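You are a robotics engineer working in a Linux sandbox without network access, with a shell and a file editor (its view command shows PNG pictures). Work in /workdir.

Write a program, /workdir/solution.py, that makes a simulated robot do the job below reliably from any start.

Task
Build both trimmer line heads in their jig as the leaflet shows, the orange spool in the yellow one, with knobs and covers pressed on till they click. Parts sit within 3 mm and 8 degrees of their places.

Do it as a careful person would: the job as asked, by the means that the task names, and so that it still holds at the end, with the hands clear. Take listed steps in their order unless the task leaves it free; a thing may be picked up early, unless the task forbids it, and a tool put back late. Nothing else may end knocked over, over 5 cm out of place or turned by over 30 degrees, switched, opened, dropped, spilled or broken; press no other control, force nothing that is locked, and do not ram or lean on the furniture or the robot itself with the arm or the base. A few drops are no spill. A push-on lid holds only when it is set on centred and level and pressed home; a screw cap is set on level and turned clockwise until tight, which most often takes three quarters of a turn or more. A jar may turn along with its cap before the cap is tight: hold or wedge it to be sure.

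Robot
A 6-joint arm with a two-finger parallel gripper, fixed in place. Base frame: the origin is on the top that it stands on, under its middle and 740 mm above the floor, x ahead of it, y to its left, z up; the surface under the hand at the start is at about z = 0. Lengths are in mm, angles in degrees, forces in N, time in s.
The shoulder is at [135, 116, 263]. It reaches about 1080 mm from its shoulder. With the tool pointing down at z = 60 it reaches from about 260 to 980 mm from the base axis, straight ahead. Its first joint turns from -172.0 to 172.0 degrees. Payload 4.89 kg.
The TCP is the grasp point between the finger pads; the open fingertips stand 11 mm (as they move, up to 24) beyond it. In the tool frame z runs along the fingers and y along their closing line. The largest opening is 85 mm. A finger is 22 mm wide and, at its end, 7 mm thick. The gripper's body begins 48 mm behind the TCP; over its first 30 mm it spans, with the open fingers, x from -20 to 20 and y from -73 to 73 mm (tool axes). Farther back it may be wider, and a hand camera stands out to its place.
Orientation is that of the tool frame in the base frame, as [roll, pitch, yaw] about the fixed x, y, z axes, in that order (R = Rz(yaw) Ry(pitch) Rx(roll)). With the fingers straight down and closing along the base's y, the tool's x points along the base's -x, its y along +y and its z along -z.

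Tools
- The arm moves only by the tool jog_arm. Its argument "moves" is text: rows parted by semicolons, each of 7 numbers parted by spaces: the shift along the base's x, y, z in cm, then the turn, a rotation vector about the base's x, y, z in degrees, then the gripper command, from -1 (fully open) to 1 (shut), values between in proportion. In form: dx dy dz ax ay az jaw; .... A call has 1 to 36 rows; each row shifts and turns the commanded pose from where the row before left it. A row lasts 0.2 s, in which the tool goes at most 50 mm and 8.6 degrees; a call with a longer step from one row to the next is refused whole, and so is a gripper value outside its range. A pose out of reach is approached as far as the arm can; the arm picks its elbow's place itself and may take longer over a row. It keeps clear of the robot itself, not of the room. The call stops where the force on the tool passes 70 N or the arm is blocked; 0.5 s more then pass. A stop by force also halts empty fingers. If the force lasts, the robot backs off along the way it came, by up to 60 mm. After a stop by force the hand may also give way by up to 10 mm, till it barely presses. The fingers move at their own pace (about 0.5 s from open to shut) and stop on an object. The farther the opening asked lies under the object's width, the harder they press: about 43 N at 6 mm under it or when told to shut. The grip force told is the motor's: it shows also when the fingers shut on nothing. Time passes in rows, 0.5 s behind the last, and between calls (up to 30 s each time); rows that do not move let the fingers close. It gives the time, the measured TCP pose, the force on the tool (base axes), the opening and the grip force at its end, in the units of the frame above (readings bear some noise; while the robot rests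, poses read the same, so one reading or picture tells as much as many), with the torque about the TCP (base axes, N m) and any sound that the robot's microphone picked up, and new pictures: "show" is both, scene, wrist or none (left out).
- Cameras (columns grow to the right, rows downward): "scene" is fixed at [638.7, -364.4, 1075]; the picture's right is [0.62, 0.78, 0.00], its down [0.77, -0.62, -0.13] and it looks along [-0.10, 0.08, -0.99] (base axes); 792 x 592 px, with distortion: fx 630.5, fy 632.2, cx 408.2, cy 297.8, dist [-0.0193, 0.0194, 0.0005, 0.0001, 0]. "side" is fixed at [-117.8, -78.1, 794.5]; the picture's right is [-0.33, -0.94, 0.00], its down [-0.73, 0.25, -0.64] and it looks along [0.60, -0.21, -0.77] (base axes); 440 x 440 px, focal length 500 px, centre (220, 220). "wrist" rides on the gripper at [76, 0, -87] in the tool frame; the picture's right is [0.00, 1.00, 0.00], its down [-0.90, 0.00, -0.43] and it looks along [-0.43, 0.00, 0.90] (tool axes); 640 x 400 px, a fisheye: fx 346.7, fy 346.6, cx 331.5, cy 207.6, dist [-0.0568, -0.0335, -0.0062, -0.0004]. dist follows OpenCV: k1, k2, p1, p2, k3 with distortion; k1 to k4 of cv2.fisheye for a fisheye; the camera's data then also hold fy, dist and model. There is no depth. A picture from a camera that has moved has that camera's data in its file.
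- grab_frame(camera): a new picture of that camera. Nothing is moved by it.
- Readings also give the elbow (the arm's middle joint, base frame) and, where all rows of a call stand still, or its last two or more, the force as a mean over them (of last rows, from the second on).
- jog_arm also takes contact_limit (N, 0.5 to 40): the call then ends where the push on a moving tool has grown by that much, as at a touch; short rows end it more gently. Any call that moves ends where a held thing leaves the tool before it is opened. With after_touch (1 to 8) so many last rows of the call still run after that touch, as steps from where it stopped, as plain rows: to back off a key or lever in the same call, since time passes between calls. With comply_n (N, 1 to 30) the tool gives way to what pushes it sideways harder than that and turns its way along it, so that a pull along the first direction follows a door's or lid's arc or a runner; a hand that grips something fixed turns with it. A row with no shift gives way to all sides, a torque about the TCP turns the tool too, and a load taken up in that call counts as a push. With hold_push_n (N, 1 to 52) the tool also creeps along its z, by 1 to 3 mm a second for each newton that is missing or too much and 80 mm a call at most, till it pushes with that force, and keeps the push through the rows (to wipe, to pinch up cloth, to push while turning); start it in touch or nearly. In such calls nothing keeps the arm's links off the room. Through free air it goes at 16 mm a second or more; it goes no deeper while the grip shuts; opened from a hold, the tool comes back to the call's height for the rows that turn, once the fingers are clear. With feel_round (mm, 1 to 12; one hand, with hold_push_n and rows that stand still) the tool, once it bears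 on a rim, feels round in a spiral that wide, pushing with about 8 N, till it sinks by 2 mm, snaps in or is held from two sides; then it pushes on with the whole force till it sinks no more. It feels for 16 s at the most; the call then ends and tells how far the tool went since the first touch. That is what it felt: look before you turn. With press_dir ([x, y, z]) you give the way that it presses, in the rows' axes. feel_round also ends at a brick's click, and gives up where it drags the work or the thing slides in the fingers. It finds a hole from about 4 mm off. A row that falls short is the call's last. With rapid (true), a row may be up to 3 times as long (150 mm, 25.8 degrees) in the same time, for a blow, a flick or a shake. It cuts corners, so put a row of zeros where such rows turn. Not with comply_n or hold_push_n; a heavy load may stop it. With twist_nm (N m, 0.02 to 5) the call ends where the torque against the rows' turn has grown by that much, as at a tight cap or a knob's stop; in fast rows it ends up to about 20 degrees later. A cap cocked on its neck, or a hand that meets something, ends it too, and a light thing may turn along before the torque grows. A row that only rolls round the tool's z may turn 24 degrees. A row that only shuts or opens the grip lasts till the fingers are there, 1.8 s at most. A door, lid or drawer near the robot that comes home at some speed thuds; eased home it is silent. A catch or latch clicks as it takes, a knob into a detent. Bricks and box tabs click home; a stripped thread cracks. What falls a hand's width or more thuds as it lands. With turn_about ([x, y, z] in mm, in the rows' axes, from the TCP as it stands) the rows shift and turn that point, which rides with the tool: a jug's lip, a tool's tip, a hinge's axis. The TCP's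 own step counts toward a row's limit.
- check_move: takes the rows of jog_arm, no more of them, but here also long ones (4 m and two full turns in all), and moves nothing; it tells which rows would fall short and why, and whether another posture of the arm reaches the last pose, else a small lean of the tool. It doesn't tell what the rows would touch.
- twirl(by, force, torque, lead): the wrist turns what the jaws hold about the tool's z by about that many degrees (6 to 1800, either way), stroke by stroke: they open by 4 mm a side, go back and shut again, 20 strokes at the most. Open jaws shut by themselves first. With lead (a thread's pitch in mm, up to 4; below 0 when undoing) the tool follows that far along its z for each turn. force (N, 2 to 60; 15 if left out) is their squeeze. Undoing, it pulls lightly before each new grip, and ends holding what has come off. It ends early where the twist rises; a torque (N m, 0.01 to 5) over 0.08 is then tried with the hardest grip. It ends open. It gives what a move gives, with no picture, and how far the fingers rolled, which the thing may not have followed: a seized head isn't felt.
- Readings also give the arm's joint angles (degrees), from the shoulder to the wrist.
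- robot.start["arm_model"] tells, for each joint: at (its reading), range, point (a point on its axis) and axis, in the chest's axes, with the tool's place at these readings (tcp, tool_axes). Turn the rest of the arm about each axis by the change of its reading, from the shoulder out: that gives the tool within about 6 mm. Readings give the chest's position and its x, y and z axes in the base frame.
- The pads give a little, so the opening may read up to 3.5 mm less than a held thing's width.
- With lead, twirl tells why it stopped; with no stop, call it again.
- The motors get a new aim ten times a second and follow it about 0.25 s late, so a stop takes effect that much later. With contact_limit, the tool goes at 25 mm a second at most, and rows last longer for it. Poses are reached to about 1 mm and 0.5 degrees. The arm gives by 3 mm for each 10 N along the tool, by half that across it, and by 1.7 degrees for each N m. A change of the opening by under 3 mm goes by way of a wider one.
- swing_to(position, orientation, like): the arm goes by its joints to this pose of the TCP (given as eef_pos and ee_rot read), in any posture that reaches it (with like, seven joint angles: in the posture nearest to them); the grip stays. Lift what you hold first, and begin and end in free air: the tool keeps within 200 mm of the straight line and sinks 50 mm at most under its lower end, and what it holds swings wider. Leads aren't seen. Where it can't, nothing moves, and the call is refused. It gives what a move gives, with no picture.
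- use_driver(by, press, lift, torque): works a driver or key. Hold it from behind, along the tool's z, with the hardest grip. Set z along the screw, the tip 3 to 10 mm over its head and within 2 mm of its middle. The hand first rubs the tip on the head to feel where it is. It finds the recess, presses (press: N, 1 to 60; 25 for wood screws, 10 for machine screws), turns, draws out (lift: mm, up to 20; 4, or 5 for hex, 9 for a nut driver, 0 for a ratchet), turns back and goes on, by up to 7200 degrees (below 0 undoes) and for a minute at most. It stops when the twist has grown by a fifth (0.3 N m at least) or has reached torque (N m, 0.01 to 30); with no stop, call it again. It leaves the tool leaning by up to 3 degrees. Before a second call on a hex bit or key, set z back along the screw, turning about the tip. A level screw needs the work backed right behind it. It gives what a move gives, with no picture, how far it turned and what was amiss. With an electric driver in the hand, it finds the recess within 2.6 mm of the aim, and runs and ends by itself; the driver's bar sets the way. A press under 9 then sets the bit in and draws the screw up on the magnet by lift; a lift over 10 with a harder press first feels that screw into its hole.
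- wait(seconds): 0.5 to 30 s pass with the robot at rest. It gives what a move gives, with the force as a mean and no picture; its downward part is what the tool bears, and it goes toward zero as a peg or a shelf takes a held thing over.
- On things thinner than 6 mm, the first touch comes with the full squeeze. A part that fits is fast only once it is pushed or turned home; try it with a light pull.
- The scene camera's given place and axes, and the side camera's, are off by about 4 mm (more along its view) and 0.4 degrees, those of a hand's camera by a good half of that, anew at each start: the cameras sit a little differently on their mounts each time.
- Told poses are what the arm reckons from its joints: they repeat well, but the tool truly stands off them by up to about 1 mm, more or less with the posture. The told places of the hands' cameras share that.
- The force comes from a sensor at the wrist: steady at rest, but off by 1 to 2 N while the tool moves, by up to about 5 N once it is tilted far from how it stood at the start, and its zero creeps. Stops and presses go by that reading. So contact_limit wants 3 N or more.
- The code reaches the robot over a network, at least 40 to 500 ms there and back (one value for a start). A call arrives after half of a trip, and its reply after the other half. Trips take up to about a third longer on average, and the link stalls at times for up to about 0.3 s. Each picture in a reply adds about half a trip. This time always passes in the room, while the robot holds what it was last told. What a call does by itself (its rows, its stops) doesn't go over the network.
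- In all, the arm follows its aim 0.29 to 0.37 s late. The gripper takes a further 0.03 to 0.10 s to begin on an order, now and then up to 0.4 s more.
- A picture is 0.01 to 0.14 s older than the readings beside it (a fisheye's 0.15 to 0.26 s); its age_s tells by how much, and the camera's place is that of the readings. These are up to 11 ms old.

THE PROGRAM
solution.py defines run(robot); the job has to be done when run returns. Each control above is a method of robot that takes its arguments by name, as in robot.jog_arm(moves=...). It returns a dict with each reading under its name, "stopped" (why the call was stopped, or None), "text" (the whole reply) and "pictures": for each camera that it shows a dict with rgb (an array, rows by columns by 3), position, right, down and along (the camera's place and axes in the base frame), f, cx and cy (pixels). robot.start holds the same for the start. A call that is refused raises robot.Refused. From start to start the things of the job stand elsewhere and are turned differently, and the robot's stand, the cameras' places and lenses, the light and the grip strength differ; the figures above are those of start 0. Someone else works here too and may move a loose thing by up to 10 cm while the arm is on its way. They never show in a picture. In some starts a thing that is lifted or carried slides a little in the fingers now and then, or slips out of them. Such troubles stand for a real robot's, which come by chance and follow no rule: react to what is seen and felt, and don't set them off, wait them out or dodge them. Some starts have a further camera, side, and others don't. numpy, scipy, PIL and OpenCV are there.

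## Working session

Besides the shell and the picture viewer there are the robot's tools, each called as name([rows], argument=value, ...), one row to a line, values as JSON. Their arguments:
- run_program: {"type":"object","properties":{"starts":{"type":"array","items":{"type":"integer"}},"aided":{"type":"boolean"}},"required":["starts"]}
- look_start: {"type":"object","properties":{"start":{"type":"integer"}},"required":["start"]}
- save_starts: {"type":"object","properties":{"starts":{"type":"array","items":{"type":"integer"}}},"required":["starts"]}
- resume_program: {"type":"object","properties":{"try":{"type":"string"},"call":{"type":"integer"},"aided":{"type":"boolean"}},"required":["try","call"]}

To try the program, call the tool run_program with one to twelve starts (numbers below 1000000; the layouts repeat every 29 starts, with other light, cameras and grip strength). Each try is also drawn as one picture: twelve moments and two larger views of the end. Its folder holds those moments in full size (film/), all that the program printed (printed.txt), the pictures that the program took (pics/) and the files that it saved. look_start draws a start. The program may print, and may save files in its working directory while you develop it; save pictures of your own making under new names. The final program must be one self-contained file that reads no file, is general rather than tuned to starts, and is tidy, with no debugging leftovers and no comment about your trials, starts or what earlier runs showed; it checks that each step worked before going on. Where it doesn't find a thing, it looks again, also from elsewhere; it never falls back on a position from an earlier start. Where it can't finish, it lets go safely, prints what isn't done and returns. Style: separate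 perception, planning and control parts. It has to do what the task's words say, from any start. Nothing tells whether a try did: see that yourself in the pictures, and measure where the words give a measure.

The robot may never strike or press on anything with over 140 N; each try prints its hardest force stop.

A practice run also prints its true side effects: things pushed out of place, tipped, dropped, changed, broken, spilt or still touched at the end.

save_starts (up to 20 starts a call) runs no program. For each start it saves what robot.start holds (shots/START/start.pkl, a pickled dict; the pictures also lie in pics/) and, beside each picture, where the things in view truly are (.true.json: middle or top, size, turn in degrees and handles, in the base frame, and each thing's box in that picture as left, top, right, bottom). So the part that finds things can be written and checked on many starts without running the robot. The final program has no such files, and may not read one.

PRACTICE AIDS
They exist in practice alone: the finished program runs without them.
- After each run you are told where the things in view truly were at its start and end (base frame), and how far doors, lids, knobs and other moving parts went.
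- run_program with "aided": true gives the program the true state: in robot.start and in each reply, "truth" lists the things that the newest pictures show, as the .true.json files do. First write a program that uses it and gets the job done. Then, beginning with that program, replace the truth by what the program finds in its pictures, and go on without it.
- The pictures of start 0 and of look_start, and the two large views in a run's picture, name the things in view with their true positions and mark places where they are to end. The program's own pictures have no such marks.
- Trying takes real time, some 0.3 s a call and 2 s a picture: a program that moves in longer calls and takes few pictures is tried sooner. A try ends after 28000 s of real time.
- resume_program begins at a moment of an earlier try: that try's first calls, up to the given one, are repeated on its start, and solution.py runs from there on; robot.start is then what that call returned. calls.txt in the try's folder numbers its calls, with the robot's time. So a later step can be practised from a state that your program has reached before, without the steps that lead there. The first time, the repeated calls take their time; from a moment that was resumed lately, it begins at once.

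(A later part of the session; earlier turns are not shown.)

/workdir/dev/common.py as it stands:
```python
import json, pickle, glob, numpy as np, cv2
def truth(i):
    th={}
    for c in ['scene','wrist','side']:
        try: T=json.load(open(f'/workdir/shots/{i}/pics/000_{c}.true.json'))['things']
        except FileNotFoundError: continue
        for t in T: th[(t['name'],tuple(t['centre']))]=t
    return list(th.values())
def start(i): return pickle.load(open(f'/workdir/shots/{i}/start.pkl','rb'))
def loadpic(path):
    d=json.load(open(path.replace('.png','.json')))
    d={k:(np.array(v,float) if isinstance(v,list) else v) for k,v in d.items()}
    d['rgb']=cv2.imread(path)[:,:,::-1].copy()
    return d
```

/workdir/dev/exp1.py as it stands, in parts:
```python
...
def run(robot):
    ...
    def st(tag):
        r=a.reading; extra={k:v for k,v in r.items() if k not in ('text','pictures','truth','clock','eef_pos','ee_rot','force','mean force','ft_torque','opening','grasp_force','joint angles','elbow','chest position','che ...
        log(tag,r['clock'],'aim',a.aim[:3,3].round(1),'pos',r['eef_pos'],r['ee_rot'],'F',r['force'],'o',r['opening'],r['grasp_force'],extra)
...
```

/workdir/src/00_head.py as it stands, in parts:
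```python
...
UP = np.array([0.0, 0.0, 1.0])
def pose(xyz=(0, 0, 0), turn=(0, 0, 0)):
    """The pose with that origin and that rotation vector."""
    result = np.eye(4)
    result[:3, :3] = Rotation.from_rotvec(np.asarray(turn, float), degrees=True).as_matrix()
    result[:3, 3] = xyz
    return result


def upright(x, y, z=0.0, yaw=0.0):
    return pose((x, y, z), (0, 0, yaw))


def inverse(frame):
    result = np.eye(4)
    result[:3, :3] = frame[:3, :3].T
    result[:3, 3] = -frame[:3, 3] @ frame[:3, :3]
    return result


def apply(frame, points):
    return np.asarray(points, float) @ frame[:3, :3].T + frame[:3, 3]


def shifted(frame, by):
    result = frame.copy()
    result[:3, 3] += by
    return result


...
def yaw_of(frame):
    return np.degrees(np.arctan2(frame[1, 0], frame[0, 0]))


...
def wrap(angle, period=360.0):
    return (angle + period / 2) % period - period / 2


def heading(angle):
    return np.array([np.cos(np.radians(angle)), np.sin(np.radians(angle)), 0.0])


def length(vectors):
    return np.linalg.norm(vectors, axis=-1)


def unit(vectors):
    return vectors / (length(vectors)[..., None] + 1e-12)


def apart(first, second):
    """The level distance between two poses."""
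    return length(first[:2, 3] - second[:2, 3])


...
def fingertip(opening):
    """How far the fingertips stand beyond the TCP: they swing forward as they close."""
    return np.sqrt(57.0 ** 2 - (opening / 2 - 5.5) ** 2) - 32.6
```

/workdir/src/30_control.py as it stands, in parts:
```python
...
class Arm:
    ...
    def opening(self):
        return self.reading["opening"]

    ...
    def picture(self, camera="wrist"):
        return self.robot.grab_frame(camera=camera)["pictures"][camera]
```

View /workdir/v/a.png

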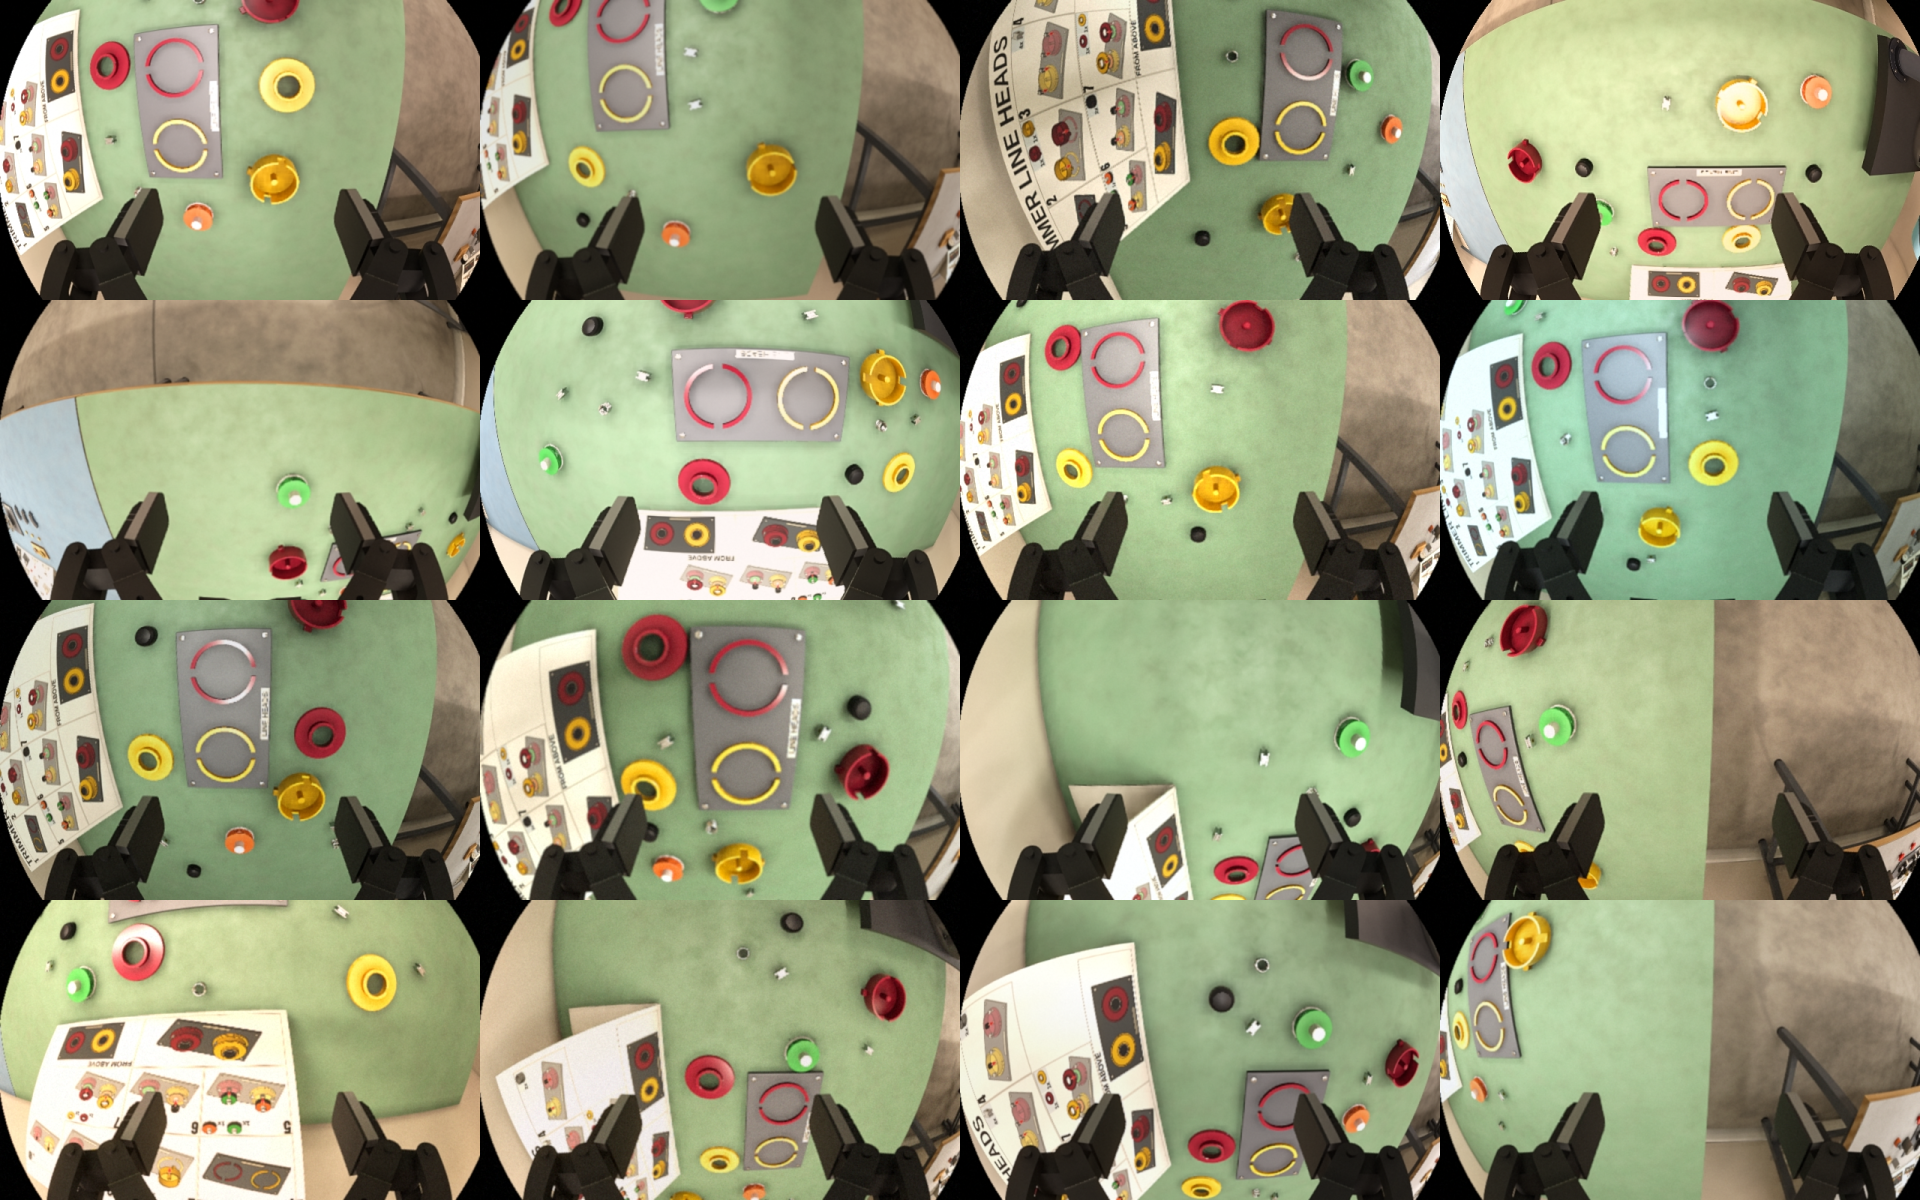

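```bash
cd /workdir/src && cat > 05_parts.py <<'EOF'
# ---- The parts: each has its origin under the middle of its foot. ----------------------

NO_EDGES = np.zeros((0, 6))
FINGER_WIDTH = 22.0


def arc(radius, z, count, middle=0.0, half=180.0, x=0.0):
    """Points along a level arc, each with its tangent."""
    angles = np.radians(middle + half * ((np.arange(count) + 0.5) / count * 2 - 1))
    cos, sin, zero = np.cos(angles), np.sin(angles), np.zeros(count)
    return np.stack([x + radius * cos, radius * sin, z + zero, -sin, cos, zero], axis=1)


def segment(start, end, count):
    """Points along a straight edge, kept off its corners, each with its tangent."""
    start, end = np.array(start, float), np.array(end, float)
    along = ((np.arange(count) + 1.0) / (count + 1))[:, None]
    return np.hstack([start + along * (end - start), np.tile(unit(end - start), (count, 1))])


def mirrored(edges):
    """The edges of one quadrant, mirrored into all four."""
    return np.vstack([np.vstack(edges) * [u, v, 1, u, v, 1] for u in (1, -1) for v in (1, -1)])


def spots(*edges):
    return np.vstack(edges)[:, :3]


def in_tube(points, inner, outer, low, high, x=0.0):
    """Which points lie inside a tube; its skin is left out, so that it hides no edge of its own."""
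    radius, z = np.hypot(points[..., 0] - x, points[..., 1]), points[..., 2]
    return (radius >= inner + (0.3 if inner else 0)) & (radius < outer - 0.3) & (z > low + 0.1) & (z < high - 0.3)


@dataclass(eq=False)
class Shape:
    """What a thing looks like: edges, outlines of upright cylinders, and tinted surface spots."""
    edges: np.ndarray
    solid: callable
    barrels: list = field(default_factory=list)     # radius, lower end, upper end
    tint: str = "thing"
    inside: np.ndarray = None                       # spots that show the tint
    outside: np.ndarray = None                      # spots that do not

    def edges_from(self, eye):
        edges = [self.edges]
        for radius, low, high in self.barrels:
            swing = np.degrees(np.arccos(min(1.0, radius / (length(eye[:2]) + 1e-9))))
            for side in (swing, -swing):
                foot = radius * heading(np.degrees(np.arctan2(eye[1], eye[0])) + side)
                edges.append(segment(foot + low * UP, foot + high * UP, 4))
        return np.vstack(edges)


RING_X = 67.9                       # the yellow ring's middle in the jig; the red one is opposite
PLATE_HALF, PLATE_TOP, RING_TOP = np.array([132.0, 71.0]), 10.3, 16.8
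SLOT_X, SLOT_HALF, SILL, RIM, POST, CUP_FLOOR = 39.15, 6.9, 12.8, 34.0, 27.8, 4.1


def ring_solid(points):
    return in_tube(points, 42.4, 49.0, 0, RING_TOP) & (abs(points[..., 0]) > 6.9)


def housing_solid(points):
    wall = in_tube(points, 38.2, 42.0, 0, RIM) & ((abs(points[..., 1]) > SLOT_HALF + 0.3) | (points[..., 2] < SILL - 0.3))
    return wall | in_tube(points, 0, 6.0, 0, POST) | in_tube(points, 0, 42.0, 0, CUP_FLOOR)


def eyelet_solid(points):
    x, y = abs(points[..., 0]), abs(points[..., 1])
    return (x < 5.2) & (abs(points[..., 2] - 8) < 7.5) & ((y < 6.0) | ((x > 3.3) & (y < 9.4)))


RING = Shape(
    edges=mirrored([arc(42.4, RING_TOP, 14, 39, 39), arc(49.0, RING_TOP, 14, 39, 39),
                    segment((6.65, 42.2, RING_TOP), (6.65, 48.3, RING_TOP), 4)]),
    solid=ring_solid)
JIG = Shape(
    edges=np.vstack([RING.edges + [x, 0, 0, 0, 0, 0] for x in (RING_X, -RING_X)]),
    solid=lambda points: ring_solid(points - [RING_X, 0, 0]) | ring_solid(points + [RING_X, 0, 0]))
HOUSING = Shape(
    edges=np.vstack([arc(6.05, POST, 12), mirrored([
        arc(38.2, RIM, 14, 52, 38), arc(42.0, RIM, 14, 52, 38), arc(42.0, 0, 6, 38, 38),
        arc(38.2, SILL, 2, 4, 4), arc(42.0, SILL, 2, 4, 4),
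        segment((37.6, SLOT_HALF, RIM), (41.4, SLOT_HALF, RIM), 3),
        segment((37.6, SLOT_HALF, SILL), (37.6, SLOT_HALF, RIM), 4),
        segment((41.4, SLOT_HALF, SILL), (41.4, SLOT_HALF, RIM), 4),
        segment((5.8, 42.5, 11.4), (5.8, 48.9, 11.4), 2), segment((0, 48.9, 11.4), (5.8, 48.9, 11.4), 2)])]),
    solid=housing_solid,
    inside=spots(arc(40, RIM, 8, 90, 70), arc(40, RIM, 8, -90, 70), arc(22, CUP_FLOOR, 8), arc(3, POST, 8)),
    outside=spots(arc(55, 0, 24)))
EYELET = Shape(
    edges=mirrored([segment((5.45, -0.7, 15.8), (5.45, 9.7, 15.8), 6), segment((3.0, 6.3, 15.8), (3.0, 9.7, 15.8), 2),
                    segment((3.0, 9.7, 15.8), (5.45, 9.7, 15.8), 2), segment((-0.7, 6.3, 15.8), (3.0, 6.3, 15.8), 3)]),
    solid=eyelet_solid, tint="metal",
    inside=spots(mirrored([segment((4.2, -1, 15.8), (4.2, 10.5, 15.8), 5), segment((1, -1, 15.8), (1, 6.5, 15.8), 4)])),
    outside=spots(mirrored([segment((7.3, -1, 15.8), (7.3, 11, 15.8), 5), segment((-1, 8.4, 15.8), (2, 8.4, 15.8), 3),
                            segment((0, 12, 15.8), (7, 12, 15.8), 2)])))
SPRING = Shape(
    edges=np.vstack([arc(9.2, 15.4, 36), arc(7.3, 15.4, 24), arc(9.2, 1.0, 16)]),
    solid=lambda points: in_tube(points, 7.3, 9.2, 0, 15.4), tint="metal",
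    inside=spots(arc(8.2, 15.4, 24)), outside=spots(arc(12, 15.4, 16), arc(12, 0, 16), arc(2.5, 4, 12)))
SPOOL = Shape(
    edges=np.vstack([arc(29.5, 21.0, 56), arc(29.4, 0, 32), arc(10.0, 38.0, 24), arc(10.0, 21.0, 12)]),
    solid=lambda points: in_tube(points, 0, 29.5, 0, 21.0) | in_tube(points, 0, 10.0, 0, 38.0),
    barrels=[(10.0, 21.0, 38.0)], inside=spots(arc(22, 21, 16), arc(5, 39, 8)), outside=spots(arc(38, 0, 24)))
KNOB = Shape(
    edges=np.vstack([arc(16.4, 19.2, 40), arc(16.4, 0, 40)]),
    solid=lambda points: in_tube(points, 0, 16.4, 0, 19.2) | in_tube(points, 0, 13.5, 0, 24.0),
    barrels=[(16.4, 0, 19.2)], inside=spots(arc(5, 24, 6), arc(13, 23, 14)), outside=spots(arc(23, 0, 24)))
COVER = Shape(
    edges=np.vstack([arc(44.8, 6.3, 56), arc(44.8, 0, 32), arc(24.0, 17.7, 28), arc(18.3, 17.7, 28), arc(18.3, 5.4, 20)]),
    solid=lambda points: in_tube(points, 18.3, 44.8, 5.4, 6.6) | in_tube(points, 18.3, 24.0, 5.4, 17.7)
    | in_tube(points, 42, 44.8, 0, 6.3),
    inside=spots(arc(35, 6.3, 16), arc(21, 17.7, 8)), outside=spots(arc(53, 0, 24), arc(7, 0, 12)))


@dataclass(eq=False)
class Kind:
    """A kind of part: its looks, its size, and where it is gripped."""
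    name: str
    shape: Shape
    radius: float
    height: float
    grip_width: float
    grip_height: float      # of the fingertips over its foot
    ledge: float = 0.0      # height of what lies under the fingertips
    keyed: bool = False     # its turn about the upright matters


KINDS = {kind.name: kind for kind in (
    Kind("housing", HOUSING, 49.0, 34.0, 12.0, 12.0, ledge=8.0, keyed=True),
    Kind("eyelet", EYELET, 11.4, 16.5, 11.0, 4.0, keyed=True),
    Kind("spring", SPRING, 9.5, 16.0, 18.4, 3.5),
    Kind("spool", SPOOL, 29.5, 40.0, 20.0, 23.5, ledge=21.0),
    Kind("knob", KNOB, 17.5, 24.0, 33.0, 6.0),
    Kind("cover", COVER, 45.5, 19.0, 47.0, 8.0, ledge=6.5))}


@dataclass(eq=False)
class Part:
    kind: Kind
    colour: str             # empty for the kinds whose parts are all alike
    pose: np.ndarray
    score: float = 0.0

    def __str__(self):
        return f"{self.colour} {self.kind.name}".strip()


# The leaflet leans back from its lower edge, which is its frame's x axis; y points behind it.
LEAFLET_HALF, LEAFLET_DEPTH, LEAFLET_HEIGHT = 210.0, 190.0, 265.0
# The plate that the robot stands on, as its two corners, and the camera post on that plate.
PLINTH = np.array([[-117.0, -218.0, 68.0], [153.0, 125.0, 101.0]])
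CAMERA_POST = np.array([-85.0, -170.0])


EOF
cat > 10_perception.py <<'EOF'
# ======================================================================================
# Perception
# ======================================================================================

TABLE_COLOUR = np.array([112.0, 140.0, 104.0], np.float32)   # every picture is balanced to this


def ramp(values, low, high):
    return np.clip((values - low) / (high - low), 0, 1)


def ray_hits_box(origin, ends, low, high):
    """Which of the lines from the origin to the ends pass through the box."""
    along = ends - origin
    along = np.where(abs(along) < 1e-9, 1e-9, along)
    first, second = (np.asarray(low) - origin) / along, (np.asarray(high) - origin) / along
    enter, leave = np.minimum(first, second).max(axis=-1), np.maximum(first, second).min(axis=-1)
    return (enter < leave) & (enter < 1) & (leave > 0)


class View:
    """One picture with its camera. A hand camera's view also knows the tool pose and the opening."""

    def __init__(self, picture, tool=None, opening=0.0, mount=np.eye(4)):
        self.tool, self.opening = tool, opening
        self.told = pose(picture["position"])
        axes = np.stack([picture["right"], picture["down"], picture["along"]], axis=1)
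        self.told[:3, :3] = Rotation.from_matrix(axes).as_matrix()
        self.camera = self.told @ mount
        self.focal = np.array([picture["f"], picture.get("fy", picture["f"])])
        self.centre = np.array([picture["cx"], picture["cy"]])
        self.fisheye = picture.get("model") == "fisheye"
        self.dist = np.asarray(picture.get("dist", np.zeros(5)), float)
        self._read_colours(np.ascontiguousarray(picture["rgb"], np.uint8))

    def _read_colours(self, rgb):
        hsv = cv2.cvtColor(rgb, cv2.COLOR_RGB2HSV)
        green = cv2.inRange(hsv, (32, 25, 40), (85, 130, 255)) > 0
        table = np.median(rgb[green], axis=0) if green.sum() > 2000 else TABLE_COLOUR
        self.image = cv2.GaussianBlur(rgb.astype(np.float32) * np.float32(TABLE_COLOUR / table), (0, 0), 0.7)
        hue, self.saturation, value = cv2.split(cv2.cvtColor(self.image, cv2.COLOR_RGB2HSV))
        self.hue, self.value = wrap(hue - 100) + 100, value
        small = cv2.resize(np.uint8(np.clip(value, 0, 255)), None, fx=0.125, fy=0.125, interpolation=cv2.INTER_AREA)
        around = cv2.resize(cv2.medianBlur(small, 25), value.shape[::-1]).astype(np.float32)
        table = (ramp(self.hue, 80, 92) * ramp(self.hue, 150, 135) * ramp(self.saturation, 0.1, 0.17)
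                 * ramp(self.saturation, 0.42, 0.34) * ramp(value / (around + 1), 0.3, 0.42))
        red, green, blue = cv2.split(self.image)
        metal = ramp((red + blue) / 2 - 0.77 * green, 5, 26) * ramp(self.saturation, 0.55, 0.4)
        self.tints = {
            "table": table, "thing": 1 - table, "metal": metal,
            "paper": (1 - table) * ramp(value, 90, 120) * ramp(self.saturation, 0.45, 0.3),
            "yellow": ramp(self.hue, 25, 33) * ramp(self.hue, 90, 78) * ramp(self.saturation, 0.15, 0.4),
            "red": ramp(self.hue, -45, -30) * ramp(self.hue, 20, 10) * ramp(self.saturation, 0.1, 0.35)}
        scale = 1 / (8 * (self.image.mean(axis=2, keepdims=True) + 40))
        across, down = (cv2.Sobel(self.image, cv2.CV_32F, *way) * scale for way in ((1, 0), (0, 1)))
        self.structure = np.dstack([(a * b).sum(axis=2) for a, b in ((across, across), (across, down), (down, down))])

    @property
    def eye(self):
        return self.camera[:3, 3]

    def project(self, points, camera=None):
        local = apply(inverse(self.camera if camera is None else camera), points)
        flat, k = local[..., :2], self.dist
        if self.fisheye:
            off_axis = length(flat) + 1e-9
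            angle = np.minimum(np.arctan2(off_axis, local[..., 2]), 1.3)
            flat = flat * (angle * np.polyval([*k[3::-1], 1], angle ** 2) / off_axis)[..., None]
        else:
            flat = np.clip(flat / np.maximum(local[..., 2:], 1.0), -1.5, 1.5)
            flat = flat * np.polyval([k[4], k[1], k[0], 1], (flat ** 2).sum(axis=-1, keepdims=True))
        return flat * self.focal + self.centre

    def pixel_size(self, point):
        return length(point - self.eye) / self.focal[0]

    def shows(self, points):
        """Which points lie in the picture, and behind neither the fingers nor the plinth."""
        pixels = self.project(points)
        shown = (pixels > 3).all(axis=-1) & (pixels < np.array(self.value.shape[::-1]) - 4).all(axis=-1)
        shown &= ~ray_hits_box(self.eye, points, *PLINTH)
        if self.tool is None:
            return shown
        shown &= length(pixels - self.centre) < 315
        to_tool = inverse(self.tool)
        eye, ends = apply(to_tool, self.eye), apply(to_tool, points)
        ends[..., 1] = abs(ends[..., 1])
        gap, tip = self.opening / 2 - 0.5, fingertip(self.opening)
        for low, high in (((-12, gap, tip - 38), (12, gap + 10, tip + 1.5)),
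                          ((-10, gap, tip - 40), (10, gap + 19, tip - 5)),
                          ((-21, gap - 1, -80), (21, 76, tip - 34))):
            shown &= ~ray_hits_box(eye, ends, low, high)
        return shown

    def sample(self, layer, pixels):
        """The layer's values at these pixels, of which there may be a list or a table."""
        pixels = np.asarray(pixels, np.float32)
        table = pixels if pixels.ndim == 3 else pixels[None]
        values = cv2.remap(layer, table, None, cv2.INTER_LINEAR, borderMode=cv2.BORDER_REPLICATE)
        return values if pixels.ndim == 3 else values[0]

    def edge_strength(self, pixels, normals):
        """From 0 to 1: how clearly an edge with that normal passes through each pixel."""
        uu, uv, vv = np.moveaxis(self.sample(self.structure, pixels), -1, 0)
        u, v = normals[..., 0], normals[..., 1]
        across = np.maximum(uu * u * u + 2 * uv * u * v + vv * v * v, 0)
        contrast = np.maximum(np.sqrt(across) - np.sqrt(np.maximum(uu + vv - across, 0)), 0)
        return contrast / (contrast + 0.06)


# ---- Fitting shapes to pictures --------------------------------------------------------

def in_sight(view, shape, frame, local_points, blockers=()):
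    """Which points of a thing the view shows; blockers are shapes with poses that may hide them."""
    points = apply(frame, local_points)
    shown = view.shows(points)
    rays = points[:, None] + unit(view.eye - points)[:, None] * np.arange(0.8, 85, 1.0)[:, None]
    for other, where in [(shape, frame), *blockers]:
        shown &= ~other.solid(apply(inverse(where), rays)).any(axis=1)
    return shown


def visible_edges(view, shape, frame, blockers=()):
    """The edge points that the view shows: in the thing's frame, as pixels, and their normals."""
    edges = shape.edges_from(apply(inverse(frame), view.eye))
    edges = edges[in_sight(view, shape, frame, edges[:, :3], blockers)]
    pixels = view.project(apply(frame, edges[:, :3]))
    tangents = view.project(apply(frame, edges[:, :3] + edges[:, 3:] * 0.2)) - pixels
    clear = length(tangents) > 0.04 / view.pixel_size(frame[:3, 3])
    return edges[clear, :3], pixels[clear], unit(tangents[clear])[:, ::-1] * [1, -1]


def likeness(view, shape, frame, shifts=np.zeros((1, 3)), blockers=(), tinted=True):
    """From 0 to 1, for each shift of the pose: how much the picture looks like the shape there."""
    def pixels_of(local_points):
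        points = apply(frame, local_points)
        pixels = view.project(points)
        slopes = np.stack([view.project(points + axis) - pixels for axis in np.eye(3)])
        return pixels + np.tensordot(shifts, slopes, 1)

    def mean_tint(local_points):
        shown = local_points[in_sight(view, shape, frame, local_points, blockers)]
        return view.sample(view.tints[shape.tint], pixels_of(shown)).mean(axis=1) if len(shown) > 2 else 0.5

    points, _, normals = visible_edges(view, shape, frame, blockers)
    if len(points) < 0.2 * len(shape.edges):
        return np.zeros(len(shifts))
    edges = view.edge_strength(pixels_of(points), normals).mean(axis=1)
    if not tinted or shape.inside is None:
        return edges
    return 0.65 * edges + 0.35 * (mean_tint(shape.inside) - mean_tint(shape.outside))


def scan(view, shape, frames, reach, axes=np.eye(3)[:2], **options):
    """The best of the poses, each tried at shifts of up to reach along two axes, and its likeness."""
    count = int(np.ceil(reach / (1.1 * view.pixel_size(frames[0][:3, 3]))))
    steps = np.linspace(-reach, reach, 2 * min(count, 24) + 1)
    shifts = np.array(list(itertools.product(steps, steps))) @ axes
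    best, best_score = frames[0], -1.0
    for frame in frames:
        scores = likeness(view, shape, frame, shifts, **options)
        if scores.max() > best_score:
            best, best_score = shifted(frame, shifts[scores.argmax()]), float(scores.max())
    return best, best_score


def match_edges(view, shape, frame, width, blockers=()):
    """Pairs edge points of the shape with the picture's edges within width pixels of them."""
    points, pixels, normals = visible_edges(view, shape, frame, blockers)
    if not len(points):
        return points, pixels, normals, np.zeros(0)
    offsets = np.arange(-width - 1, width + 1.01, 0.25)
    profiles = view.sample(view.image, pixels[:, None] + normals[:, None] * offsets[:, None])
    slopes, offsets = length(profiles[:, 4:] - profiles[:, :-4]), offsets[3:-3]
    left, middle, right = slopes[:, :-2], slopes[:, 1:-1], slopes[:, 2:]
    peaks = np.where((middle >= left) & (middle >= right), middle, 0)
    chosen = np.arange(len(points)), (np.sqrt(peaks) * np.exp(-(offsets / width) ** 2)).argmax(axis=1)
    bend = np.minimum(left[chosen] - 2 * middle[chosen] + right[chosen], -1e-6)
    found = offsets[chosen[1]] + 0.25 * np.clip(0.5 * (left[chosen] - right[chosen]) / bend, -1, 1)
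    contrast = peaks[chosen] / (profiles.mean(axis=(1, 2)) + 40)
    return points, pixels + normals * found[:, None], normals, ramp(contrast, 0.015, 0.12)


def solve(match, residuals, spreads, widths):
    """Robust Gauss-Newton steps, matching edges anew at each search width.

    The unknowns start at zero, and are expected to lie within about their spreads of it.
    """
    spreads = np.asarray(spreads, float)
    unknowns = np.zeros(len(spreads))
    for width in widths:
        matches = match(unknowns, width)
        strength = np.concatenate([weights for *_, weights in matches])
        for _ in range(2):
            misses = residuals(unknowns, matches)
            slopes = np.stack([(residuals(unknowns + step, matches) - misses) * 100
                               for step in np.eye(len(spreads)) / 100], axis=1)
            weighted = slopes.T * strength / (1 + (misses / (0.2 * width + 0.1)) ** 2)
            unknowns -= np.linalg.solve(weighted @ slopes + np.diag(spreads ** -2),
                                        weighted @ misses + unknowns * spreads ** -2)
    return unknowns


def edge_misses(view, frame, matches, camera=None):
    points, pixels, normals, _ = matches
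    return ((view.project(apply(frame, points), camera) - pixels) * normals).sum(axis=1)


ON_TABLE = (3, 3, 0.01, 0.01, 0.01, 8)      # spreads of a fit: along, then about, the thing's axes
ON_TABLE_TWO_VIEWS = (3, 3, 0.7, 0.01, 0.01, 8)
ANY_WAY = (2, 2, 2, 3, 3, 3)


def fit(views, shape, frame, spreads=ON_TABLE, widths=(3, 2, 1.5, 1.5), blockers=()):
    """Refines a pose so that the shape's edges fall on those in the views."""
    def moved(unknowns):
        return frame @ pose(unknowns[:3], unknowns[3:])

    def match(unknowns, width):
        return [match_edges(view, shape, moved(unknowns), width, blockers) for view in views]

    def residuals(unknowns, matches):
        return np.concatenate([edge_misses(view, moved(unknowns), pairs) for view, pairs in zip(views, matches)])

    return moved(solve(match, residuals, spreads, widths))


def calibrate(views, jig):
    """How the hand camera sits on its mount, and the jig's pose, from views all round the jig."""
    starts = [scan(view, JIG, [jig @ pose(turn=(0, 0, yaw)) for yaw in (-1, 0, 1)], 9)[0] for view in views]
    starts = [fit([view], JIG, start, (3, 3, 3, 0.3, 0.3, 2)) for view, start in zip(views, starts)]

    def placed(unknowns):
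        return jig @ upright(*unknowns[6:8], yaw=unknowns[8]), pose(unknowns[:3], unknowns[3:6])

    def match(unknowns, width):
        return [match_edges(view, JIG, start, 1.5) for view, start in zip(views, starts)]

    def residuals(unknowns, matches):
        frame, mount = placed(unknowns)
        return np.concatenate([edge_misses(view, frame, pairs, view.told @ mount) for view, pairs in zip(views, matches)])

    jig, mount = placed(solve(match, residuals, (1, 1, 1, 0.05, 0.05, 0.05, 10, 10, 3), (40, 15, 5, 2, 2)))
    return jig, mount


# ---- Finding things --------------------------------------------------------------------

class TopView:
    """A view redrawn from above, as if all that it shows lay at one height."""

    def __init__(self, view, middle, half, height, step=2.0):
        self.view, self.step = view, step
        steps = np.arange(-half, half + 0.1, step)
        x, y = np.meshgrid(middle[0] + steps, middle[1] + steps)
        self.points = np.dstack([x, y, np.full_like(x, height)])
        self.pixels = view.project(self.points)
        self.known = view.shows(self.points).astype(np.float32)

    def mean(self, tint, outer, inner=0.0):
        """The mean tint over a disc or ring round each place; NaN where too little of it is known."""
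        steps = np.arange(-np.ceil(outer / self.step), np.ceil(outer / self.step) + 1) * self.step
        radius = np.hypot(*np.meshgrid(steps, steps))
        kernel = np.float32((radius <= outer) & (radius >= inner))
        tinted = self.view.sample(self.view.tints[tint], self.pixels) * self.known
        total, known = (cv2.filter2D(layer, -1, kernel / kernel.sum(), borderType=cv2.BORDER_CONSTANT)
                        for layer in (tinted, self.known))
        return np.where(known > 0.45, total / np.maximum(known, 0.45), np.nan)

    def peaks(self, scores, least, spacing, count=12):
        """The places of the highest scores, best first."""
        scores, found = np.nan_to_num(scores, nan=-1.0), []
        while len(found) < count and scores.max() > least:
            row, column = np.unravel_index(scores.argmax(), scores.shape)
            found.append(self.points[row, column])
            cv2.circle(scores, (int(column), int(row)), int(spacing / self.step), -1.0, -1)
        return found


def find_jig(views):
    """The jig's pose, from its yellow and its red ring, or None."""
    best, best_score = None, 0.3
    for view in views:
        top = TopView(view, (300, -250), 800, RING_TOP, 2.5)
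        rings = {}
        for colour in ("yellow", "red"):
            scores = top.mean(colour, 49, 42) - top.mean(colour, 35) - top.mean("table", 35) - top.mean(colour, 62, 55)
            rings[colour] = top.peaks(scores, 0.08, 40, 4)
        for colour, side in (("yellow", 1), ("red", -1)):
            for ring in rings[colour]:
                frames = [upright(*ring[:2], yaw=yaw) @ pose((-side * RING_X, 0, 0)) for yaw in range(0, 360, 3)]
                plain = [view.sample(view.tints["table"], view.project(apply(frame, JIG.edges[::4, :3] * [1, 0.6, 1]))).mean()
                         for frame in frames]
                frames = [frame for frame, table in zip(frames, plain) if table < min(plain) + 0.05 < 0.2]
                if frames:
                    frame = fit([view], JIG, scan(view, JIG, frames, 4)[0])
                    score = likeness(view, JIG, frame)[0] * view.shows(apply(frame, JIG.edges[:, :3])).mean()
                    if score > best_score and rings_match(view, frame):
                        best, best_score = frame, score
    return best


def rings_match(view, jig):
    """Whether the jig's yellow and red ring are where this pose has them."""
    first, second = (view.project(apply(jig, spots(arc(45.7, RING_TOP, 40, x=x)))) for x in (RING_X, -RING_X))
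    lead = view.tints["yellow"] - view.tints["red"]
    return view.sample(lead, first).mean() - view.sample(lead, second).mean() > 0.3


def find_leaflet(views, jig):
    """The pose of the leaflet that stands behind the jig, from the borders of its face, or None."""
    slope = unit(np.array([0, LEAFLET_DEPTH, LEAFLET_HEIGHT]))
    along, up = np.linspace(-200, 200, 16)[:, None] * [1.0, 0, 0], np.linspace(10, 130, 8)[:, None] * slope

    def score(frames, inset):
        borders = [(along, slope)] + [(up + [side * LEAFLET_HALF, 0, 0], np.array([-side, 0, 0])) for side in (1, -1)]
        total = np.zeros((len(frames), 3))
        for index, (points, inward) in enumerate(borders):
            inner, outer = ((points + way * inset * inward) @ frames[:, :3, :3].transpose(0, 2, 1) + frames[:, None, :3, 3]
                            for way in (1, -1))
            for view in views:
                paper, table = view.tints["paper"], view.tints["table"]
                match = view.sample(paper, view.project(inner)) * view.sample(table, view.project(outer))
                total[:, index] += (match * view.shows(inner) * view.shows(outer)).mean(axis=1)
        return total

    best = jig @ upright(0, -280, yaw=180)
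    for (across, deep, turn), counts, inset in (((260, 170, 8), (41, 35, 5), 9), ((16, 10, 3), (9, 11, 7), 4)):
        grid = itertools.product(*(np.linspace(-half, half, count) for half, count in zip((across, deep, turn), counts)))
        frames = np.array([best @ upright(x, y, yaw=yaw) for x, y, yaw in grid])
        scores = score(frames, inset)
        chosen = (scores @ [2, 1, 1]).argmax()
        best = frames[chosen]
    front, left, right = scores[chosen]
    return best if front > 0.4 and max(left, right) > 0.3 else None


def behind_leaflet(view, leaflet, points):
    """Which points the leaflet hides or covers."""
    slope = np.degrees(np.arctan2(LEAFLET_HEIGHT, LEAFLET_DEPTH))
    to_face = inverse(leaflet @ pose(turn=(slope, 0, 0)))
    size = np.hypot(LEAFLET_DEPTH, LEAFLET_HEIGHT)
    hidden = ray_hits_box(apply(to_face, view.eye), apply(to_face, points),
                          (-LEAFLET_HALF - 7, -7, -4), (LEAFLET_HALF + 7, size + 7, 4))
    local = apply(inverse(leaflet), points)
    return hidden | ((abs(local[..., 0]) < LEAFLET_HALF + 7) & (local[..., 1] > -5))


def colour_of(view, kind, frame):
    """The part's colour: empty for the kinds that have but one, None if it is not this kind's."""
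    shown = kind.shape.inside[in_sight(view, kind.shape, frame, kind.shape.inside)]
    if len(shown) < 0.5 * len(kind.shape.inside):
        return None
    pixels = view.project(apply(frame, shown))
    hue, saturation, value = (view.sample(layer, pixels) for layer in (view.hue, view.saturation, view.value))
    if kind.name == "knob":
        return "" if np.median(value) < 85 and np.median(saturation) < 0.45 else None
    if kind.name in ("eyelet", "spring"):
        return "" if np.median(saturation) < 0.4 else None
    hue = np.median(hue[saturation >= np.median(saturation)])
    if np.percentile(saturation, 80) < 0.12 or np.median(value) < 35:
        return None
    if kind.name == "spool":
        stem = view.sample(view.saturation, view.project(apply(frame, spots(arc(5, 39, 8)))))
        return None if np.median(stem) > 0.3 else "orange" if 5 < hue < 60 else "green" if 95 < hue < 160 else None
    return "red" if -45 < hue < 20 else "yellow" if 25 < hue < 90 else None


def recognise(view, kind, place, reach):
    """The upright part of this kind that fits best within reach of the place, or None."""
    turns = range(0, 180, 10) if kind.name == "eyelet" else [0]
    frame, _ = scan(view, kind.shape, [upright(*place[:2], yaw=yaw) for yaw in turns], reach)
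    if kind.name == "housing":
        frame, _ = scan(view, kind.shape, [frame @ pose(turn=(0, 0, yaw)) for yaw in range(0, 180, 3)], 0.8)
    frame = fit([view], kind.shape, frame)
    colour = colour_of(view, kind, frame)
    return None if colour is None else Part(kind, colour, frame, float(likeness(view, kind.shape, frame)[0]))


LEAST_SCORE = 0.42


def find_parts(view, jig, leaflet, middle, half):
    """The loose, upright parts that the view shows in a square round the middle."""
    top = TopView(view, middle, half + 60, 14.0)
    on_jig = abs(apply(inverse(jig), top.points)[..., :2]) < PLATE_HALF + 4
    top.known *= ~on_jig.all(axis=-1) & ~behind_leaflet(view, leaflet, top.points)
    found = []
    for names, tint, radius, least, reach in ((("housing", "cover"), "thing", 43, 0.55, 12), (("spool",), "thing", 30, 0.45, 12),
                                              (("knob",), "thing", 17, 0.6, 8), (("eyelet", "spring", "spool"), "metal", 9, 0.12, 6)):
        scores = top.mean(tint, radius) * ramp(top.mean("table", 1.5 * radius + 22, 1.5 * radius + 6), 0.3, 0.7)
        for place in top.peaks(scores, least, 2 * radius + 4):
            if max(abs(place[:2] - middle[:2])) > half or any(apart(pose(place), part.pose) < part.kind.radius + 5 for part in found):
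                continue
            parts = [recognise(view, KINDS[name], place_for(view, place, KINDS[name], radius), reach) for name in names]
            parts = [part for part in parts if part and part.score > LEAST_SCORE]
            if parts:
                found.append(max(parts, key=lambda part: part.score))
    return found


def place_for(view, point, kind, blob_radius):
    """Where a part stands whose blob is seen at the point; a spool's small blob is its stem's top."""
    height = 38.0 if kind.name == "spool" and blob_radius < 15 else 0.55 * kind.height if blob_radius > 15 else 14.0
    return view.eye + (point - view.eye) * (view.eye[2] - height) / (view.eye[2] - point[2])


EOF
cat > ../dev/lib.py <<'EOF'
import glob,sys,types
def load():
    src=''.join(open(f).read() for f in sorted(glob.glob('/workdir/src/*.py')))
    open('/workdir/dev/sol.py','w').write(src)
load()
from sol import *
from common import truth,start,loadpic,json,pickle,glob
def tool_of(r):
    T=pose(r['eef_pos']); T[:3,:3]=Rotation.from_euler('xyz',r['ee_rot'],degrees=True).as_matrix(); return T
def start_views(S): return [View(p,tool_of(S),S['opening']) if n=='wrist' else View(p) for n,p in S['pictures'].items()]
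def save(name,im): cv2.imwrite('/workdir/v/'+name,np.uint8(np.clip(im,0,255))[:,:,::-1])
EOF
cd ../dev; cat > t1.py <<'EOF'
from lib import *
import time
out={}
for i in range(40):
    S=start(i); t=time.time(); V=start_views(S)
    js=[find_jig([v]) for v in V]; j=find_jig(V); t1=time.time()-t
    L=find_leaflet(V,j) if j is not None else None
    T=[t for k in (i,i+29,i-29) if 0<=k<40 for t in truth(k) if t['size'][0]>200]
    s=''
    if L is not None:
        c=apply(L,[0,96,0]); q=inverse(j)@L; s='leaf in jig %s %.0f'%(q[:2,3].round(),wrap(yaw_of(q)-180))
        if T: s+=' err %s %.1f'%((c[:2]-T[0]['centre'][:2]).round(),wrap(yaw_of(L)-T[0]['yaw']))
    print(i,[None if x is None else round(float(apart(x,j)),1) for x in js],None if j is None else (j[:2,3].round().tolist(),round(yaw_of(j))),s,'%.1f %.1f'%(t1,time.time()-t-t1))
    out[i]=(j,L)
pickle.dump(out,open('jigs.pkl','wb'))
EOF
python3 t1.py
```

```text
0 [5.5, 2.1, 0.0] ([500.0, -252.0], 0) leaf in jig [-121. -222.] 5 err [ 5. -5.] 2.0 8.4 0.7
1 [12.7, 12.3, 0.0] ([555.0, -304.0], 0) leaf in jig [ -22. -208.] 0 9.6 0.6
2 [12.1, 6.4, 0.0] ([554.0, -299.0], 0) leaf in jig [   0. -218.] 0 7.8 0.6
3 [3.1, 4.0, 0.0] ([548.0, -299.0], 0) leaf in jig [  -4. -232.] 1 err [-1.  1.] 0.1 7.6 0.7
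4 [0.0, 8.7, 10.8] ([258.0, -504.0], 90) leaf in jig [ -13. -212.] 2 err [-0. -0.] 0.0 8.0 0.6
5 [0.0, 15.2, 19.4] ([514.0, -197.0], 0) leaf in jig [ -35. -218.] 4 err [11. -0.] 0.2 7.5 0.6
6 [0.0, 8.3, 12.5] ([448.0, -309.0], 0) leaf in jig [   9. -198.] -1 err [6. 1.] -1.0 8.3 0.6
7 [6.8, 5.7, 0.0] ([245.0, -499.0], 90) leaf in jig [   4. -226.] -2 6.7 0.6
8 [0.0, 7.6, 5.4] ([499.0, -244.0], -1) leaf in jig [  43. -220.] 2 err [-2.  0.] 0.3 7.1 0.6
9 [1.8, None, 0.0] ([301.0, -451.0], 90) leaf in jig [  56. -230.] -1 7.8 0.7
10 [0.0, 5.5, 19.5] ([525.0, -182.0], 134) leaf in jig [ -82. -226.] -2 err [-6. -4.] -0.6 9.4 0.7
11 [5.6, 7.3, 0.0] ([299.0, -443.0], 90) leaf in jig [ -47. -214.] 1 err [2. 1.] -0.0 7.5 0.7
12 [6.0, 3.7, 0.0] ([299.0, -448.0], 90) leaf in jig [  22. -234.] 0 7.9 0.7
13 [5.4, 2.0, 0.0] ([547.0, -299.0], 0) leaf in jig [  52. -224.] -3 9.3 0.7
14 [0.0, 5.6, 6.9] ([551.0, -297.0], 0) leaf in jig [  60. -228.] -2 err [ 5. -2.] 0.2 11.5 0.7
15 [13.0, 6.9, 0.0] ([503.0, -253.0], 0) leaf in jig [  21. -214.] -1 11.5 0.7
16 [0.0, 8.2, 6.8] ([551.0, -308.0], 0) leaf in jig [ -35. -232.] 1 err [-1. -9.] -0.1 8.9 0.6
17 [0.0, 10.1, 10.0] ([556.0, -307.0], 0) leaf in jig [ -34. -226.] 2 err [-11.  -1.] 0.9 10.1 0.7
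18 [0.0, 11.0, 10.3] ([206.0, -576.0], -45) leaf in jig [ -65. -208.] 3 err [ 1. -4.] 0.1 9.9 0.7
19 [0.0, 7.1, 7.7] ([548.0, -307.0], 0) leaf in jig [  56. -210.] -1 err [-5. -7.] -0.8 9.8 0.6
20 [0.0, 6.9, 4.2] ([547.0, -303.0], 0) leaf in jig [  -0. -212.] -2 8.7 0.6
21 [11.7, 3.6, 0.0] ([547.0, -302.0], 0) leaf in jig [ -26. -218.] 3 err [6. 0.] -0.2 9.3 0.6
22 [0.0, 8.8, 14.8] ([546.0, -309.0], 0) leaf in jig [   4. -204.] -2 err [-3. -5.] -2.0 8.7 0.6
23 [0.0, 19.4, 20.7] ([563.0, -265.0], 0) leaf in jig [  -4. -222.] -3 7.6 0.6
24 [0.0, 0.8, 4.9] ([553.0, -301.0], 0) leaf in jig [ -17. -224.] 0 err [ 4. -3.] 0.9 9.2 0.6
25 [0.0, None, 4.3] ([297.0, -351.0], 90) leaf in jig [ -69. -230.] 2 err [-3.  4.] 0.9 9.7 0.6
26 [0.0, 3.9, 4.4] ([546.0, -301.0], 0) leaf in jig [ -39. -228.] 2 err [-1. -5.] 0.0 8.1 0.6
27 [4.4, 5.2, 0.0] ([544.0, -300.0], 0) leaf in jig [ -52. -226.] -1 err [-7. -3.] -0.4 8.4 0.6
28 [7.7, 2.5, 0.0] ([500.0, -297.0], 0) leaf in jig [  -9. -224.] 1 9.3 0.6
29 [0.0, 1.2, 2.0] ([498.0, -248.0], 0) leaf in jig [-121. -220.] 3 err [-1.  0.] 0.1 8.7 0.6
30 [2.1, 16.0, 0.0] ([556.0, -304.0], 0) leaf in jig [  -9. -206.] 0 9.9 0.6
31 [6.2, 6.7, 0.0] ([543.0, -305.0], 0) leaf in jig [   9. -222.] 0 6.7 0.6
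32 [0.0, 13.2, 5.4] ([559.0, -293.0], 0) leaf in jig [ -13. -236.] 1 err [1. 3.] 0.0 9.6 0.6
33 [0.0, None, 11.0] ([237.0, -499.0], 90) leaf in jig [ -13. -230.] 2 err [-3.  4.] -0.0 7.5 0.6
34 [0.0, 8.9, 6.0] ([499.0, -202.0], 0) leaf in jig [ -31. -213.] 4 err [ 2. -3.] 0.4 8.4 0.6
35 [0.0, 13.8, 11.3] ([437.0, -307.0], 0) leaf in jig [  -4. -204.] 0 err [-17.  -3.] -0.1 9.6 0.6
36 [1.3, 5.2, 0.0] ([250.0, -503.0], 90) leaf in jig [   4. -222.] -2 7.3 0.6
37 [5.4, 6.8, 0.0] ([502.0, -248.0], 0) leaf in jig [  39. -214.] 1 err [-3.  2.] -0.4 7.9 0.6
38 [0.0, 12.5, 17.5] ([310.0, -450.0], 90) leaf in jig [  52. -212.] -2 8.7 0.6
39 [8.0, 0.0, 12.4] ([532.0, -175.0], 135) leaf in jig [ -90. -219.] -1 err [-1. -3.] 0.9 8.7 0.6
```

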